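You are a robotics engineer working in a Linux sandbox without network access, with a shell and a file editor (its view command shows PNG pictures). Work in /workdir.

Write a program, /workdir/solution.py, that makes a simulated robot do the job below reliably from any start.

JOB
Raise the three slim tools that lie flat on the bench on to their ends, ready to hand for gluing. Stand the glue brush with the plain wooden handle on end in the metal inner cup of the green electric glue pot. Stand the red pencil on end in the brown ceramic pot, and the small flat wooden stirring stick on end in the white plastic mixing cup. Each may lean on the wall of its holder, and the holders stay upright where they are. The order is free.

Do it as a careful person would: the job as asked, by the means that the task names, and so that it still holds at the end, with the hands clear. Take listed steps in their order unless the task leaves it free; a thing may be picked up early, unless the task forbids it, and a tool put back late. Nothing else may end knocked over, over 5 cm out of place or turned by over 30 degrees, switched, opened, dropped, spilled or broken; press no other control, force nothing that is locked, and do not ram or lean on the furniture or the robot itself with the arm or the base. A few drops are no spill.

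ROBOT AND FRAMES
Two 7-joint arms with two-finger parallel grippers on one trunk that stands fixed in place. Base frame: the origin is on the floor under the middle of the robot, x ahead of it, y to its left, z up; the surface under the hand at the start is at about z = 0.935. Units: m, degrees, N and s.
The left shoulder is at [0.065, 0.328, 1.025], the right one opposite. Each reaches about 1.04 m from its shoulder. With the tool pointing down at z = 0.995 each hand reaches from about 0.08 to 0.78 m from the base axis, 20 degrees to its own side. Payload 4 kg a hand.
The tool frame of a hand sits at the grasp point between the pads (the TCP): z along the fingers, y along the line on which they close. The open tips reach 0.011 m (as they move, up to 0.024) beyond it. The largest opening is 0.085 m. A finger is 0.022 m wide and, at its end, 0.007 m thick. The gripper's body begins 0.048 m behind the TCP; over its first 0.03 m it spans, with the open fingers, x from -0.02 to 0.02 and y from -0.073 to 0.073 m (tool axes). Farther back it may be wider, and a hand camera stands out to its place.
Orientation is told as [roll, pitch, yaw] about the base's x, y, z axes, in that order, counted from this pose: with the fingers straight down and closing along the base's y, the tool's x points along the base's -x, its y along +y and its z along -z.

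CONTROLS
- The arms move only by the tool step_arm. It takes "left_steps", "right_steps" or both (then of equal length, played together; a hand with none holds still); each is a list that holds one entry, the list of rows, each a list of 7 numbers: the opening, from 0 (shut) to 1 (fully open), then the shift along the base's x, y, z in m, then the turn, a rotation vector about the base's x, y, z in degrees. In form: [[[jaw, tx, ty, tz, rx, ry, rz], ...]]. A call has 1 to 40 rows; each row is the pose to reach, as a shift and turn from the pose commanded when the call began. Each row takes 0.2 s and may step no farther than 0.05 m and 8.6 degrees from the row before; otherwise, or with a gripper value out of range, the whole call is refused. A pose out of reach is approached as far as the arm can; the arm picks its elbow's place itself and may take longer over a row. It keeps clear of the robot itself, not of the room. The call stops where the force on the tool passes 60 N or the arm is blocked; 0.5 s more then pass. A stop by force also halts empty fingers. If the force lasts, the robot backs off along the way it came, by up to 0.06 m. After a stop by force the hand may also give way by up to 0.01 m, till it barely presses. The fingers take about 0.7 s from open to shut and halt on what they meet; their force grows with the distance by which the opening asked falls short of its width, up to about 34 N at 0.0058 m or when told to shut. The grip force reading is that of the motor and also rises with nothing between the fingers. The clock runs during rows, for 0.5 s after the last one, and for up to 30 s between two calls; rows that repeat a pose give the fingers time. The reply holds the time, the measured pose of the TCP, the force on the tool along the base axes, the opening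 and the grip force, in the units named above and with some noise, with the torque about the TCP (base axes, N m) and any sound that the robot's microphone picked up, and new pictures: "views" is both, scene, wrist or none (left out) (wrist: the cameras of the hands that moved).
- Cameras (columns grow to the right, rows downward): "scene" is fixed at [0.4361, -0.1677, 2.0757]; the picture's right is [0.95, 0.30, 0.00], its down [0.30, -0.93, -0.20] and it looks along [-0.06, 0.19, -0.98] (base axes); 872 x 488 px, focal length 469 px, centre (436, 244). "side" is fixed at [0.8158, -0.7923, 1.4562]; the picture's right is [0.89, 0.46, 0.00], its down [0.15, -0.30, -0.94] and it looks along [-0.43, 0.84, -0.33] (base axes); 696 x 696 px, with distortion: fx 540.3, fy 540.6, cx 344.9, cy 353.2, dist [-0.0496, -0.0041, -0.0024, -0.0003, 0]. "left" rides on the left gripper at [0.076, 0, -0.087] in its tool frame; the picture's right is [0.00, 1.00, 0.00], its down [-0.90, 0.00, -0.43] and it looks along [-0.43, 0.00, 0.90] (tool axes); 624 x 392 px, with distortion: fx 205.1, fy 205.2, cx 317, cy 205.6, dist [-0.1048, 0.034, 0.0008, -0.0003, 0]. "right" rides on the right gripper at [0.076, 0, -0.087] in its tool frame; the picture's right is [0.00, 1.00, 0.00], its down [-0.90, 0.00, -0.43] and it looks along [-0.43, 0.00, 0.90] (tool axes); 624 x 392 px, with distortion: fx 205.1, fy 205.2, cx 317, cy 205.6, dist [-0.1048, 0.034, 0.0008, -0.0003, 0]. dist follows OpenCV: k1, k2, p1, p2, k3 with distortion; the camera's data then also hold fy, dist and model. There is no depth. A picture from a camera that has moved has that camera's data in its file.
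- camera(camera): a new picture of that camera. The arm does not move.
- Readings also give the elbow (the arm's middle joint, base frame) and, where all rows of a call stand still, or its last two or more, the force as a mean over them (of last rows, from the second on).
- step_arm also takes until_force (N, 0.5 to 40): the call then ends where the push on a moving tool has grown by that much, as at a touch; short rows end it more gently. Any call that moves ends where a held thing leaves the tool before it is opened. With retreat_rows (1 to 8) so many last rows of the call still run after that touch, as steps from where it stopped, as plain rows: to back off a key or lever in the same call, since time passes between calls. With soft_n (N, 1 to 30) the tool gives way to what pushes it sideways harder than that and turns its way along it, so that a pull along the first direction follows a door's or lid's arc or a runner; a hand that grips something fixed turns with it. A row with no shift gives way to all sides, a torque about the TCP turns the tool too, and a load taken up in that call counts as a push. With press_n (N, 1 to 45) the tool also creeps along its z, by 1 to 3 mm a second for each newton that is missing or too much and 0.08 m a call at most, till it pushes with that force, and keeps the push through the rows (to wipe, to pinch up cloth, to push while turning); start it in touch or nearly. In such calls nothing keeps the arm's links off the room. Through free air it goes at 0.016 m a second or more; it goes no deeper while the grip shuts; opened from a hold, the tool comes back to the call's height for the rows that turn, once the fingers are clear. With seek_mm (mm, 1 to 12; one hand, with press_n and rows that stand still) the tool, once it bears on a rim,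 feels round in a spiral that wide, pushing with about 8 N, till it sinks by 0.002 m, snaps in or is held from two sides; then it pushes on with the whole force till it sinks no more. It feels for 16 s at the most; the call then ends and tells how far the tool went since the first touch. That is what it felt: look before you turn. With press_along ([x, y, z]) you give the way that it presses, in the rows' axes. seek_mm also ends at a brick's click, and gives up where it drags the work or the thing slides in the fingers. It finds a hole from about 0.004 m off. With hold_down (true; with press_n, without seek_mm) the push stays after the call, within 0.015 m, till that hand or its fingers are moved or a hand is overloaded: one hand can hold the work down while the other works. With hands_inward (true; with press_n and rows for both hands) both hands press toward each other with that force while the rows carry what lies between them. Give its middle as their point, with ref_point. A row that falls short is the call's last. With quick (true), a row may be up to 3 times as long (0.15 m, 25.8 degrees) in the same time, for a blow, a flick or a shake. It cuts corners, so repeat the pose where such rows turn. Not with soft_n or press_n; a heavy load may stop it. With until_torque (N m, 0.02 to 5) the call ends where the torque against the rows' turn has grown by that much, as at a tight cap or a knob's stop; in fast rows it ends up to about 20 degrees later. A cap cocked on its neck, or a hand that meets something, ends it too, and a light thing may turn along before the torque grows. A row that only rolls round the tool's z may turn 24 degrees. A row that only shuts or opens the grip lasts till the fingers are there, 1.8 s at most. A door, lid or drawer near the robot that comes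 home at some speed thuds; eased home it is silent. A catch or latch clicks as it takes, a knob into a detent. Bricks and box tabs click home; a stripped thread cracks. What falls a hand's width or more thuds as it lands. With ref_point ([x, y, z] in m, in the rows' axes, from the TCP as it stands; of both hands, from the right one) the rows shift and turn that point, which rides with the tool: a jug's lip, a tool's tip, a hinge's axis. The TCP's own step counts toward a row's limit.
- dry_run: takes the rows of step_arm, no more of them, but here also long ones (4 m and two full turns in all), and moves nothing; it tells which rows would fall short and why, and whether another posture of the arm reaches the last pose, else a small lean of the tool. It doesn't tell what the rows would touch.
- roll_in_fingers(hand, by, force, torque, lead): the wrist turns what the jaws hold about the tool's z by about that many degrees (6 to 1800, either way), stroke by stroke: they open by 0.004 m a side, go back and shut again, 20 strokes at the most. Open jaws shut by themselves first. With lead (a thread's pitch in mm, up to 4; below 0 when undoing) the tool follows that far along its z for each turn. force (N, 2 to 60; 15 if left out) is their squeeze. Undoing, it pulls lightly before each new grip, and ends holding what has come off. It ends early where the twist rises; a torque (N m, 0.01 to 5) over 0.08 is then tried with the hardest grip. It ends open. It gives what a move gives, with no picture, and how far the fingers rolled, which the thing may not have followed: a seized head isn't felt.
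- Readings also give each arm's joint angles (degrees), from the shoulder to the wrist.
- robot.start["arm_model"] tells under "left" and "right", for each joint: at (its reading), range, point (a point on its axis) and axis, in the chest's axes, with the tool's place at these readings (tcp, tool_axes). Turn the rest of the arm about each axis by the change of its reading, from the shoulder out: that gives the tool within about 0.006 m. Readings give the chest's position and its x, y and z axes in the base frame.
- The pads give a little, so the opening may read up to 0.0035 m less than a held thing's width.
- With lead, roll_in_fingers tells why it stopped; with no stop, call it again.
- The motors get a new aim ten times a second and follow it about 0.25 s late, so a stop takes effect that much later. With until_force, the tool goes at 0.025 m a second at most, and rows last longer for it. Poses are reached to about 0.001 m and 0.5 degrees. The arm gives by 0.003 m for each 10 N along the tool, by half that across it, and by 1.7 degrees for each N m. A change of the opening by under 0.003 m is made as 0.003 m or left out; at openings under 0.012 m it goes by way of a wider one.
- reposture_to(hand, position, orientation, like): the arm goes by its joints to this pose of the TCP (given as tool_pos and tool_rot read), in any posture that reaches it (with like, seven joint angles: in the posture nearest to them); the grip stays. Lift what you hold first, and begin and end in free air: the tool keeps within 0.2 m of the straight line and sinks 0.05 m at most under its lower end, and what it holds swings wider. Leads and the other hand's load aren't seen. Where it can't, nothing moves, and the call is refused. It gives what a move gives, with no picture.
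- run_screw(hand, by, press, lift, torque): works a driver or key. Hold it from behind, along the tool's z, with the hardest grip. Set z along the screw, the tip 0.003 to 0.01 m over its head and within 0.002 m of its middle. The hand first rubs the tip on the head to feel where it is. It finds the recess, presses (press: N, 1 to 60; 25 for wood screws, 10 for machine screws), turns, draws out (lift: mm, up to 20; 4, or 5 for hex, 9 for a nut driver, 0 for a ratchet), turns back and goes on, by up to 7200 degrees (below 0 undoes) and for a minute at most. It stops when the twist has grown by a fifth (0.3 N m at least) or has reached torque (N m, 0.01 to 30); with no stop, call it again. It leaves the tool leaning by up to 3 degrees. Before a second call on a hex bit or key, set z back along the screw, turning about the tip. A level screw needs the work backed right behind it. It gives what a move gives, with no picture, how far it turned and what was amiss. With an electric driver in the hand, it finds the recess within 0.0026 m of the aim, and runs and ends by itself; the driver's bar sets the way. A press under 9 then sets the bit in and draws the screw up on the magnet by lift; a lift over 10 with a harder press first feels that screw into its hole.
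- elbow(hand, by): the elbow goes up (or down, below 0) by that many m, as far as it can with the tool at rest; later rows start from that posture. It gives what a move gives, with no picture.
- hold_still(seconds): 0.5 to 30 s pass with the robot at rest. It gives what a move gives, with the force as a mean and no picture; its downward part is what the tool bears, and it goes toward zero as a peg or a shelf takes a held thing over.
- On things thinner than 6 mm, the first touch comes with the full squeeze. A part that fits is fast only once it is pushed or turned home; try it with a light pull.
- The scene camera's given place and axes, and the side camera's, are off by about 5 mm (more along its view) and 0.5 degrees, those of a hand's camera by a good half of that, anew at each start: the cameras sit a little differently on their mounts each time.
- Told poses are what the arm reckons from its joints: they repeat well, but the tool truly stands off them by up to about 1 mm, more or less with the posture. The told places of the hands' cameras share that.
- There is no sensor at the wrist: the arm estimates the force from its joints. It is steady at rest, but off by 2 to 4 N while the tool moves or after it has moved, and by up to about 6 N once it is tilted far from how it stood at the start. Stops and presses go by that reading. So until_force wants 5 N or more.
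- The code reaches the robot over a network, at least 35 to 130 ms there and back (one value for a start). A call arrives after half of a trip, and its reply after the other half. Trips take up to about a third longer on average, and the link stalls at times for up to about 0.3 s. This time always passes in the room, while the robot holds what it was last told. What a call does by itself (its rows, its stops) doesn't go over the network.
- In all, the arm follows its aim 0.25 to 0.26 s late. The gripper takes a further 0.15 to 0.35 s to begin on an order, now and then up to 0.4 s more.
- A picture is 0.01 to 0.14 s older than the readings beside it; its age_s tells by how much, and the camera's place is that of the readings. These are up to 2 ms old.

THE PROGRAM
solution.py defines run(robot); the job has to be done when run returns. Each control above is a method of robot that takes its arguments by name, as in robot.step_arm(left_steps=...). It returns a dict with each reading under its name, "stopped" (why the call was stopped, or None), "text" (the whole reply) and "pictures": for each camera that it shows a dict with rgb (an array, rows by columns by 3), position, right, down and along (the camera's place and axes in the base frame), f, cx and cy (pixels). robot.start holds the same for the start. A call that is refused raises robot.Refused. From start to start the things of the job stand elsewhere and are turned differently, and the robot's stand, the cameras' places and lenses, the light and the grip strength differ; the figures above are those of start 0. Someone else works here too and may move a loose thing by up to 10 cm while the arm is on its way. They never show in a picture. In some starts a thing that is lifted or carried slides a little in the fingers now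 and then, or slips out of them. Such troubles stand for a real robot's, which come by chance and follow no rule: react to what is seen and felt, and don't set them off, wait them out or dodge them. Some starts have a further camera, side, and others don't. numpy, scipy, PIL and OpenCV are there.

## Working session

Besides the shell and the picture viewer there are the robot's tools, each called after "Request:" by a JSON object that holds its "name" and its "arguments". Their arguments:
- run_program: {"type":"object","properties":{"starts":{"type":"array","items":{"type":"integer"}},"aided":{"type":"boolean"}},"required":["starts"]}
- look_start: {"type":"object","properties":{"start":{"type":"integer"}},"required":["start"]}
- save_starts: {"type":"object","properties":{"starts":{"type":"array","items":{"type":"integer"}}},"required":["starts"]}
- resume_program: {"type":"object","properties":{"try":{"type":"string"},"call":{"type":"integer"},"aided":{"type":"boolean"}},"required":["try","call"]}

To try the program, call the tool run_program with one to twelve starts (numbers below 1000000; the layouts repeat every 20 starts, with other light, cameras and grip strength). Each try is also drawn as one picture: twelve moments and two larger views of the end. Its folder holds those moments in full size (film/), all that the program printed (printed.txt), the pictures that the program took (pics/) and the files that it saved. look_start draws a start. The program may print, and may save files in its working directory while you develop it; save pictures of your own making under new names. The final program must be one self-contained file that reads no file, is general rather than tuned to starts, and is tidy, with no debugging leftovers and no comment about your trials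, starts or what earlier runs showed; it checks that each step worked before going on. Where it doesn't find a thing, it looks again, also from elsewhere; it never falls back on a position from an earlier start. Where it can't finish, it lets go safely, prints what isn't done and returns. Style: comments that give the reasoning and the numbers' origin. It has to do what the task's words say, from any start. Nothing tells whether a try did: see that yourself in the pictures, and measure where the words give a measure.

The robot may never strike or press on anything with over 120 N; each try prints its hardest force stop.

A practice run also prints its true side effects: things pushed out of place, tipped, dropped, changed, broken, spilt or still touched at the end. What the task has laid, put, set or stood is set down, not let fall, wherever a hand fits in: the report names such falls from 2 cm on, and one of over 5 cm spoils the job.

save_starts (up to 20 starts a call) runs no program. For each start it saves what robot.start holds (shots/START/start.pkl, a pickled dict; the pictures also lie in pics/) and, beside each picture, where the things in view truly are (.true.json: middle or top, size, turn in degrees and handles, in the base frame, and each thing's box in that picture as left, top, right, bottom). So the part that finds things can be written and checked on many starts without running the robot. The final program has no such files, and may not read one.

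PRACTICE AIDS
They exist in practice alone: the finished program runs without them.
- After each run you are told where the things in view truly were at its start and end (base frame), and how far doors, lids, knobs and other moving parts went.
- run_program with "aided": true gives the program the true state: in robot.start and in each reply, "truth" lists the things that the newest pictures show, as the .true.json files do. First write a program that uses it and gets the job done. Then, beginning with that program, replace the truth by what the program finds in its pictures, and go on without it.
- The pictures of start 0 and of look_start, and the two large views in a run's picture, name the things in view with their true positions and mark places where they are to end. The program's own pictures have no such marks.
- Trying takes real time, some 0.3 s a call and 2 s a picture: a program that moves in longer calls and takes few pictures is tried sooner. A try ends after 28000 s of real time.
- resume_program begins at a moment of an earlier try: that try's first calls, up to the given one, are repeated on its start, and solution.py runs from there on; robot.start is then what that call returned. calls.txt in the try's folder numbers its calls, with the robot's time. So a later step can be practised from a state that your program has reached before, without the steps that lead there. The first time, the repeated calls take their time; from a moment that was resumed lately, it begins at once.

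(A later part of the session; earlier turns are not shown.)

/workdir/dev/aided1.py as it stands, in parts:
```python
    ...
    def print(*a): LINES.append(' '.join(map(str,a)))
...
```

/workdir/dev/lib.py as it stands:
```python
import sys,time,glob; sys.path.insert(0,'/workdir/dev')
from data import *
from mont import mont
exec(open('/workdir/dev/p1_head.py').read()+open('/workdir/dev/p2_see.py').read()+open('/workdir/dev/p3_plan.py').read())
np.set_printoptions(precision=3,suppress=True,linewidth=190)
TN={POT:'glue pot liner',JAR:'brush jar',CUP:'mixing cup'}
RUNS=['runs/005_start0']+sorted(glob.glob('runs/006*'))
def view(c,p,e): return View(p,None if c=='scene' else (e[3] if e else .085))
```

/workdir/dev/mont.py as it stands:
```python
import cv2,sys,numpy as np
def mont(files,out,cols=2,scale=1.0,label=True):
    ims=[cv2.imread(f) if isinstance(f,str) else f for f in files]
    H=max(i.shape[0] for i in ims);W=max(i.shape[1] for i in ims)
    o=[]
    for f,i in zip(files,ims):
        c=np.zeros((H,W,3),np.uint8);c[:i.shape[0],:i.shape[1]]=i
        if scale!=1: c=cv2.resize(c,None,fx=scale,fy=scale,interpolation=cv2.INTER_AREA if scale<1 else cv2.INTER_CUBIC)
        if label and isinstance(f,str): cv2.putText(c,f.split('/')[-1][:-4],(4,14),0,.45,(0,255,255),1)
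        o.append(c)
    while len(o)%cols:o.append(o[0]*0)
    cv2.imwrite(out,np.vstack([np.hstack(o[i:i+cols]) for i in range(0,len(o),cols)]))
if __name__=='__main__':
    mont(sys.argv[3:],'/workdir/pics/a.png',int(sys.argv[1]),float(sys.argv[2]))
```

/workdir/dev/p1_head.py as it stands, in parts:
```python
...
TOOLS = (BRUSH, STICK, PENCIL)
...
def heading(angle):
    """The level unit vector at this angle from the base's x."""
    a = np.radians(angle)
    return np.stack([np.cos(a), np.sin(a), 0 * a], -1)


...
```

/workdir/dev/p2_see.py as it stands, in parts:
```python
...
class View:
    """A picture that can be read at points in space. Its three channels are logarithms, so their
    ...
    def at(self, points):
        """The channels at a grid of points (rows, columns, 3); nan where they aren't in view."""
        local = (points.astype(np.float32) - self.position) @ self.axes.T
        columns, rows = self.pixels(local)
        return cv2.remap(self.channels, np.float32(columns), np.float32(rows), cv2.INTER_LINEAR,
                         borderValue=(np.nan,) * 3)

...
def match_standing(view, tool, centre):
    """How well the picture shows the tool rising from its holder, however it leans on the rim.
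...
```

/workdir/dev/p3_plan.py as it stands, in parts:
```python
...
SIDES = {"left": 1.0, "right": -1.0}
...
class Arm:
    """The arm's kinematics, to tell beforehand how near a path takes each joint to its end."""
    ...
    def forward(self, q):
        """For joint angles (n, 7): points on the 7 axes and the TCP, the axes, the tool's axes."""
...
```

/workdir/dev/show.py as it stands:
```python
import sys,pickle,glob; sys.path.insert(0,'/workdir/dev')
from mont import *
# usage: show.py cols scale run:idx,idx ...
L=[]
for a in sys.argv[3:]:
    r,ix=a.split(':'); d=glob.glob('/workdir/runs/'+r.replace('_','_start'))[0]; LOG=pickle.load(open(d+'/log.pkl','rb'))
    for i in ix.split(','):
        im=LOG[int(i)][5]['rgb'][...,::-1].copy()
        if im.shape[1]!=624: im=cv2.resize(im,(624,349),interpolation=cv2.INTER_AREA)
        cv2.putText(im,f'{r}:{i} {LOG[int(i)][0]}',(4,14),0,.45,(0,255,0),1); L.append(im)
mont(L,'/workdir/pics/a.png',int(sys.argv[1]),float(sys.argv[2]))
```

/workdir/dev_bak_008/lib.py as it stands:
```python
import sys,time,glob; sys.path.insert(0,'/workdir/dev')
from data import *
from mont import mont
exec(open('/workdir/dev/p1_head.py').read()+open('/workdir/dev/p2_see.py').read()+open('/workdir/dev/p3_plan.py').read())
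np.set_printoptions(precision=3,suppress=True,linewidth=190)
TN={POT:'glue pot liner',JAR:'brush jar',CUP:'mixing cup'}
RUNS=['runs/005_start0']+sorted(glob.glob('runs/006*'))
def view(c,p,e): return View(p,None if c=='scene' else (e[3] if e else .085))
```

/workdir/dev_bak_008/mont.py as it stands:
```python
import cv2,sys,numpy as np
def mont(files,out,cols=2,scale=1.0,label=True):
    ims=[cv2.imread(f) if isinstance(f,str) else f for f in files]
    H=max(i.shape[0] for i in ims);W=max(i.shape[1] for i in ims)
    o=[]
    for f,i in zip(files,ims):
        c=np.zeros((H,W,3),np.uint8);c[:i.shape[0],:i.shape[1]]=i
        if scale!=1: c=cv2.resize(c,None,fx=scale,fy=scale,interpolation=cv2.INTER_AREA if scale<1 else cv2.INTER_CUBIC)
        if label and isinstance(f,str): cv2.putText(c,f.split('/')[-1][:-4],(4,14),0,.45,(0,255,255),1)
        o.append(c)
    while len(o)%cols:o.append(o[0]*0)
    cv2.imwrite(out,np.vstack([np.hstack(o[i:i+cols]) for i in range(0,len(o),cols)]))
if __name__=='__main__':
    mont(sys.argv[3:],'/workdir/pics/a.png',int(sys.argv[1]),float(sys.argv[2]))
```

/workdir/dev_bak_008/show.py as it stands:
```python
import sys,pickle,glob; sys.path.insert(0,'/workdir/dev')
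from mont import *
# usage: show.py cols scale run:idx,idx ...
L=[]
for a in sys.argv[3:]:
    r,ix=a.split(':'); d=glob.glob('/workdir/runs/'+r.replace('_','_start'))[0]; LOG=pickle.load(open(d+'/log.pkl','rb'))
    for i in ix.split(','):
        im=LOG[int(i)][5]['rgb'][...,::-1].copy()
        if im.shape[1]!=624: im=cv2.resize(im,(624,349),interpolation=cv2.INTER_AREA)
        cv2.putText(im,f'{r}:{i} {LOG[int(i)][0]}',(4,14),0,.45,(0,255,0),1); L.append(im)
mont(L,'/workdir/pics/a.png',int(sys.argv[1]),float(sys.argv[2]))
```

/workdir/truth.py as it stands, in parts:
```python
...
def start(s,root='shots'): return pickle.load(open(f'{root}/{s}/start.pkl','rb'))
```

```bash
cd /workdir && python3 - <<'E'
exec(open('dev/lib.py').read())
for s in (0,1,5):
  S=start(s)
  for h in SIDES:
    a=Arm(S,h); P=a.forward(a.postures)[0]
    print(s,h,a.postures[[0,4]].round().tolist(),'elbow',P[0,3],'wrist',P[0,5],'start',S[h+'_joint angles'],S[h+'_elbow'],S[h+'_tool_pos'])
E
grep -h ' plan ' runs/008_*/lines.txt | awk '{$1="";print}' | sort | uniq | cut -c1-120 | head -70
```

```text
0 left [[-105.0, 28.0, -119.0, 84.0, 26.0, 108.0, -135.0], [-105.0, 28.0, -119.0, 84.0, -154.0, -108.0, -135.0]] elbow [-0.003  0.512  1.399] wrist [0.29 0.46 1.5 ] start [113.2, -37.9, 63.3, 92.8, 34.4, 103.8, 133.5] [0.1681, 0.5599, 1.3612] [0.3736, 0.3353, 1.1288]
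0 right [[-105.0, 28.0, -119.0, 84.0, 25.0, 108.0, -135.0], [-105.0, 28.0, -119.0, 84.0, -155.0, -108.0, -135.0]] elbow [-0.003 -0.512  1.399] wrist [ 0.29  -0.46   1.499] start [104.6, -28.0, 69.9, 92.8, 26.4, 96.7, 146.2] [0.1181, -0.5141, 1.399] [0.3735, -0.3352, 1.1292]
1 left [[-105.0, 28.0, -119.0, 85.0, 26.0, 108.0, -135.0], [-105.0, 28.0, -119.0, 85.0, -154.0, -108.0, -135.0]] elbow [-0.004  0.512  1.399] wrist [0.29 0.46 1.5 ] start [-108.9, -20.6, -77.4, 89.8, -20.2, 94.5, -149.3] [0.1, 0.1809, 1.416] [0.3736, 0.3355, 1.1297]
1 right [[-105.0, 28.0, -119.0, 85.0, 26.0, 108.0, -135.0], [-105.0, 28.0, -119.0, 85.0, -154.0, -108.0, -135.0]] elbow [-0.004 -0.512  1.399] wrist [ 0.29 -0.46  1.5 ] start [104.5, -28.0, 69.7, 92.8, 26.5, 96.8, 146.3] [0.117, -0.5141, 1.399] [0.3738, -0.3358, 1.1298]
5 left [[-105.0, 28.0, -119.0, 84.0, 26.0, 108.0, -135.0], [-105.0, 28.0, -119.0, 84.0, -154.0, -108.0, -135.0]] elbow [-0.003  0.512  1.399] wrist [0.29 0.46 1.5 ] start [-109.2, -20.7, -77.7, 89.8, -20.2, 94.7, -149.4] [0.101, 0.1811, 1.416] [0.3728, 0.3347, 1.129]
5 right [[-105.0, 28.0, -119.0, 84.0, 26.0, 108.0, -135.0], [-105.0, 28.0, -119.0, 84.0, -154.0, -108.0, -135.0]] elbow [-0.003 -0.512  1.399] wrist [ 0.29 -0.46  1.5 ] start [104.6, -28.0, 69.9, 92.8, 26.4, 96.7, 146.2] [0.118, -0.5139, 1.399] [0.3739, -0.3349, 1.1298]
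 plan glue brush left (False, 15, 0.04) [-101.0, 24.0, -150.0, 121.0, 25.0, 72.0, -56.0]
 plan glue brush left (False, 15, 0.04) [-103.0, 24.0, -156.0, 122.0, 23.0, 72.0, -58.0]
 plan glue brush left (False, 15, 0.04) [-103.0, 26.0, -154.0, 122.0, 24.0, 73.0, -55.0]
 plan glue brush left (False, 15, 0.04) [-119.0, 17.0, -154.0, 118.0, 17.0, 66.0, -40.0]
 plan glue brush left (False, 15, 0.04) [-14.0, -30.0, -27.0, 122.0, -11.0, 70.0, -8.0]
 plan glue brush left (False, 15, 0.04) [-23.0, -20.0, -40.0, 116.0, -9.0, 65.0, -15.0]
 plan glue brush left (False, 15, 0.04) [-8.0, -35.0, -22.0, 124.0, -10.0, 74.0, -8.0]
 plan glue brush left (False, 15, 0.04) [-85.0, 26.0, -133.0, 118.0, 31.0, 72.0, -55.0]
 plan glue brush left (False, 15, 0.04) [-94.0, 27.0, -146.0, 121.0, 28.0, 74.0, -58.0]
 plan glue brush left (False, 15, 0.04) [-98.0, 25.0, -148.0, 121.0, 26.0, 73.0, -58.0]
 plan glue brush left (False, 15, 0.04) [130.0, 42.0, 151.0, 123.0, -26.0, 81.0, 27.0]
 plan glue brush left (False, 15, 0.04) [75.0, -26.0, 19.0, 123.0, 21.0, 74.0, -59.0]
 plan glue brush left (False, 15, 0.055) [74.0, -19.0, 31.0, 118.0, 21.0, 68.0, -50.0]
 plan pencil left (True, 30, 0.046) [38.0, 22.0, -23.0, 86.0, -17.0, 54.0, 56.0]
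 plan pencil right (False, 0, 0.06) [-41.0, 26.0, -79.0, 92.0, 26.0, 83.0, 147.0]
 plan pencil right (False, 0, 0.06) [-43.0, 25.0, -78.0, 93.0, 24.0, 82.0, 150.0]
 plan pencil right (False, 0, 0.06) [-43.0, 25.0, -79.0, 93.0, 25.0, 82.0, 149.0]
 plan pencil right (False, 0, 0.06) [-43.0, 26.0, -80.0, 93.0, 25.0, 82.0, 149.0]
 plan pencil right (False, 0, 0.06) [-43.0, 26.0, -80.0, 93.0, 25.0, 83.0, 149.0]
 plan pencil right (False, 0, 0.06) [-43.0, 26.0, -80.0, 93.0, 26.0, 83.0, 148.0]
 plan pencil right (False, 0, 0.06) [-43.0, 31.0, -86.0, 93.0, 31.0, 86.0, 142.0]
 plan pencil right (False, 0, 0.06) [-43.0, 31.0, -88.0, 93.0, 32.0, 86.0, 141.0]
 plan pencil right (False, 0, 0.06) [-43.0, 31.0, -89.0, 94.0, 32.0, 86.0, 139.0]
 plan pencil right (False, 0, 0.06) [-44.0, 25.0, -79.0, 93.0, 24.0, 82.0, 150.0]
 plan pencil right (False, 0, 0.06) [-44.0, 26.0, -80.0, 93.0, 25.0, 82.0, 149.0]
 plan pencil right (False, 0, 0.06) [-44.0, 26.0, -80.0, 93.0, 25.0, 83.0, 149.0]
 plan pencil right (False, 0, 0.06) [-44.0, 31.0, -88.0, 94.0, 31.0, 86.0, 141.0]
 plan pencil right (False, 15, 0.032) [-4.0, -8.0, 21.0, 113.0, -9.0, 66.0, 53.0]
 plan pencil right (False, 15, 0.032) [54.0, -9.0, 12.0, 114.0, -8.0, 64.0, 42.0]
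 plan pencil right (False, 15, 0.06) [-101.0, 12.0, -137.0, 113.0, 19.0, 86.0, -136.0]
 plan pencil right (True, 0, 0.06) [-53.0, 39.0, -85.0, 84.0, 38.0, 92.0, 131.0]
 plan pencil right (True, 15, 0.032) [-117.0, 23.0, -160.0, 122.0, 17.0, 68.0, -40.0]
 plan pencil right (True, 15, 0.032) [8.0, -9.0, -26.0, 112.0, 12.0, 74.0, -86.0]
 plan stirring stick left (False, 30, 0.034) [-51.0, 44.0, -106.0, 107.0, 25.0, 63.0, 34.0]
 plan stirring stick left (False, 30, 0.034) [-52.0, 43.0, -107.0, 108.0, 25.0, 62.0, 33.0]
 plan stirring stick left (True, 15, 0.034) [32.0, 20.0, -40.0, 86.0, 28.0, 80.0, -97.0]
 plan stirring stick right (False, 0, 0.06) [-96.0, -11.0, -133.0, 94.0, -8.0, 78.0, 147.0]
 plan stirring stick right (False, 15, 0.034) [58.0, 19.0, -9.0, 83.0, 17.0, 84.0, -113.0]
 plan stirring stick right (True, 15, 0.034) [-68.0, 4.0, -142.0, 109.0, 18.0, 70.0, -76.0]
 plan stirring stick right (True, 15, 0.034) [-69.0, 4.0, -145.0, 109.0, 18.0, 71.0, -78.0]
 plan stirring stick right (True, 15, 0.034) [-70.0, 5.0, -146.0, 109.0, 18.0, 70.0, -76.0]
 plan stirring stick right (True, 15, 0.034) [-71.0, 2.0, -146.0, 108.0, 17.0, 71.0, -78.0]
 plan stirring stick right (True, 15, 0.034) [-71.0, 5.0, -147.0, 110.0, 18.0, 70.0, -76.0]
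 plan stirring stick right (True, 15, 0.034) [-73.0, 5.0, -148.0, 109.0, 18.0, 70.0, -78.0]
 plan stirring stick right (True, 15, 0.034) [-75.0, 4.0, -149.0, 109.0, 17.0, 70.0, -76.0]
 plan stirring stick right (True, 15, 0.034) [-90.0, -4.0, -124.0, 103.0, -15.0, 64.0, 50.0]
 plan stirring stick right (True, 15, 0.034) [55.0, -3.0, 6.0, 109.0, -8.0, 61.0, 33.0]
 plan stirring stick right (True, 30, 0.034) [-100.0, 13.0, -138.0, 120.0, -10.0, 45.0, 40.0]
 plan stirring stick right (True, 30, 0.034) [-101.0, 12.0, -138.0, 120.0, -13.0, 46.0, 43.0]
 plan stirring stick right (True, 30, 0.034) [-101.0, 13.0, -138.0, 120.0, -12.0, 45.0, 41.0]
 plan stirring stick right (True, 30, 0.034) [-103.0, 12.0, -139.0, 120.0, -13.0, 46.0, 45.0]
 plan stirring stick right (True, 30, 0.034) [-104.0, 12.0, -140.0, 120.0, -14.0, 46.0, 46.0]
 plan stirring stick right (True, 30, 0.034) [-106.0, 11.0, -140.0, 119.0, -16.0, 47.0, 50.0]
 plan stirring stick right (True, 30, 0.034) [-106.0, 11.0, -140.0, 119.0, -18.0, 48.0, 52.0]
 plan stirring stick right (True, 30, 0.034) [-106.0, 12.0, -141.0, 120.0, -15.0, 46.0, 47.0]
 plan stirring stick right (True, 30, 0.034) [-108.0, -6.0, -138.0, 106.0, -34.0, 53.0, 67.0]
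 plan stirring stick right (True, 30, 0.034) [-108.0, 11.0, -141.0, 119.0, -18.0, 48.0, 52.0]
 plan stirring stick right (True, 30, 0.034) [-108.0, 8.0, -140.0, 118.0, -20.0, 49.0, 55.0]
 plan stirring stick right (True, 30, 0.034) [-68.0, -12.0, -145.0, 100.0, 18.0, 50.0, -55.0]
 plan stirring stick right (True, 30, 0.034) [-68.0, -12.0, -145.0, 100.0, 19.0, 50.0, -56.0]
 plan stirring stick right (True, 30, 0.034) [-70.0, -11.0, -148.0, 100.0, 20.0, 50.0, -56.0]
 plan stirring stick right (True, 30, 0.034) [-70.0, -12.0, -144.0, 100.0, 17.0, 49.0, -52.0]
 plan stirring stick right (True, 30, 0.034) [-70.0, -12.0, -148.0, 100.0, 20.0, 50.0, -56.0]
 plan stirring stick right (True, 30, 0.034) [-71.0, -11.0, -146.0, 101.0, 18.0, 49.0, -52.0]
 plan stirring stick right (True, 30, 0.034) [-72.0, -12.0, -145.0, 100.0, 17.0, 48.0, -50.0]
 plan stirring stick right (True, 30, 0.034) [-72.0, -13.0, -147.0, 98.0, 18.0, 50.0, -55.0]
 plan stirring stick right (True, 30, 0.034) [-73.0, -11.0, -148.0, 100.0, 19.0, 49.0, -53.0]
 plan stirring stick right (True, 30, 0.034) [-73.0, -12.0, -146.0, 100.0, 17.0, 48.0, -50.0]
 plan stirring stick right (True, 30, 0.034) [-73.0, -14.0, -146.0, 98.0, 17.0, 50.0, -54.0]
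 plan stirring stick right (True, 30, 0.034) [-73.0, -14.0, -146.0, 98.0, 18.0, 51.0, -55.0]
```

```bash
cd /workdir && cat > dev/t_stand.py <<'E'
exec(open('dev/lib.py').read())
def load():
  D=[]
  for d in sorted(glob.glob('runs/0[0-9][0-9]_*')):
    if not os.path.exists(d+'/matches.pkl'): continue
    for i,(tag,n,h,pose,op,pic,T) in enumerate(pickle.load(open(d+'/log.pkl','rb'))):
        if not h or 'bring' in tag or (0.003<op<.02): continue
        v=View(pic,op)
        for t in TOOLS:
            if TN[t.holder] not in T or t.name not in T: continue
            c=np.array(T[TN[t.holder]]['centre'][:2]); rim=np.array([*c,t.holder.rim])
            pts=rim+np.array([[0,0,0],[0,0,.05]]+[[*(t.holder.radius*heading(a))[:2],0] for a in (0.,90.,180.,270.)])
            dist=np.linalg.norm(rim-v.position)
            if dist>.33 or np.isnan(v.at(pts[None]))[0,[0,2,3,4,5]].any(): continue
            x=T[t.name]; up=x['centre'][2]>.98 and np.linalg.norm(x['centre'][:2]-c)<.08
            D.append((f'{d[5:8]}_{d[14:]}:{i}',tag,t,v,c,up,n))
  return D
if __name__=='__main__':
  D=load(); res={}
  for l,tag,t,v,c,up,n in D:
    if up and 'stands' not in tag: continue
    res.setdefault((t.name,bool(up)),[]).append((round(float(match_standing(v,t,c)[0]),2),l))
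  for k,R in sorted(res.items()):
    R.sort(reverse=not k[1]); print(k,len(R),np.percentile([r[0] for r in R],[0,10,50,90,100]),R[:5])
E
time python3 dev/t_stand.py
```

```text
('glue brush', False) 9 [1. 1. 1. 1. 1.] [(1.0, '008_6:1'), (1.0, '008_17:1'), (1.0, '008_16:1'), (1.0, '008_15:1'), (1.0, '008_14:1')]
('glue brush', True) 7 [1. 1. 1. 1. 1.] [(1.0, '008_11:7'), (1.0, '008_12:8'), (1.0, '008_14:8'), (1.0, '008_15:8'), (1.0, '008_16:8')]
('pencil', False) 52 [0.    0.015 0.24  0.467 0.94 ] [(0.94, '008_14:36'), (0.75, '008_14:71'), (0.69, '008_14:80'), (0.62, '008_14:25'), (0.56, '008_14:49')]
('pencil', True) 7 [0.87  0.876 1.    1.    1.   ] [(0.87, '008_12:20'), (0.88, '008_6:20'), (0.9, '008_13:111'), (1.0, '008_11:19'), (1.0, '008_15:20')]
('stirring stick', False) 79 [0.3   0.55  0.64  0.694 0.82 ] [(0.82, '008_17:12'), (0.81, '008_13:101'), (0.79, '008_6:2'), (0.79, '008_13:15'), (0.76, '008_14:12')]
('stirring stick', True) 6 [0.89  0.925 0.995 1.    1.   ] [(0.89, '008_12:14'), (0.96, '008_15:14'), (0.99, '008_11:19'), (1.0, '008_11:13'), (1.0, '008_14:17')]
real	0m16.876s
user	0m16.225s
sys	0m1.639s
```

```bash
cd /workdir && python3 dev/show.py 3 0.8 008_11:7,13,19 008_12:8,14,20 008_15:8,14,20 008_14:8,17 008_13:111
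```

```text
(no output)
```

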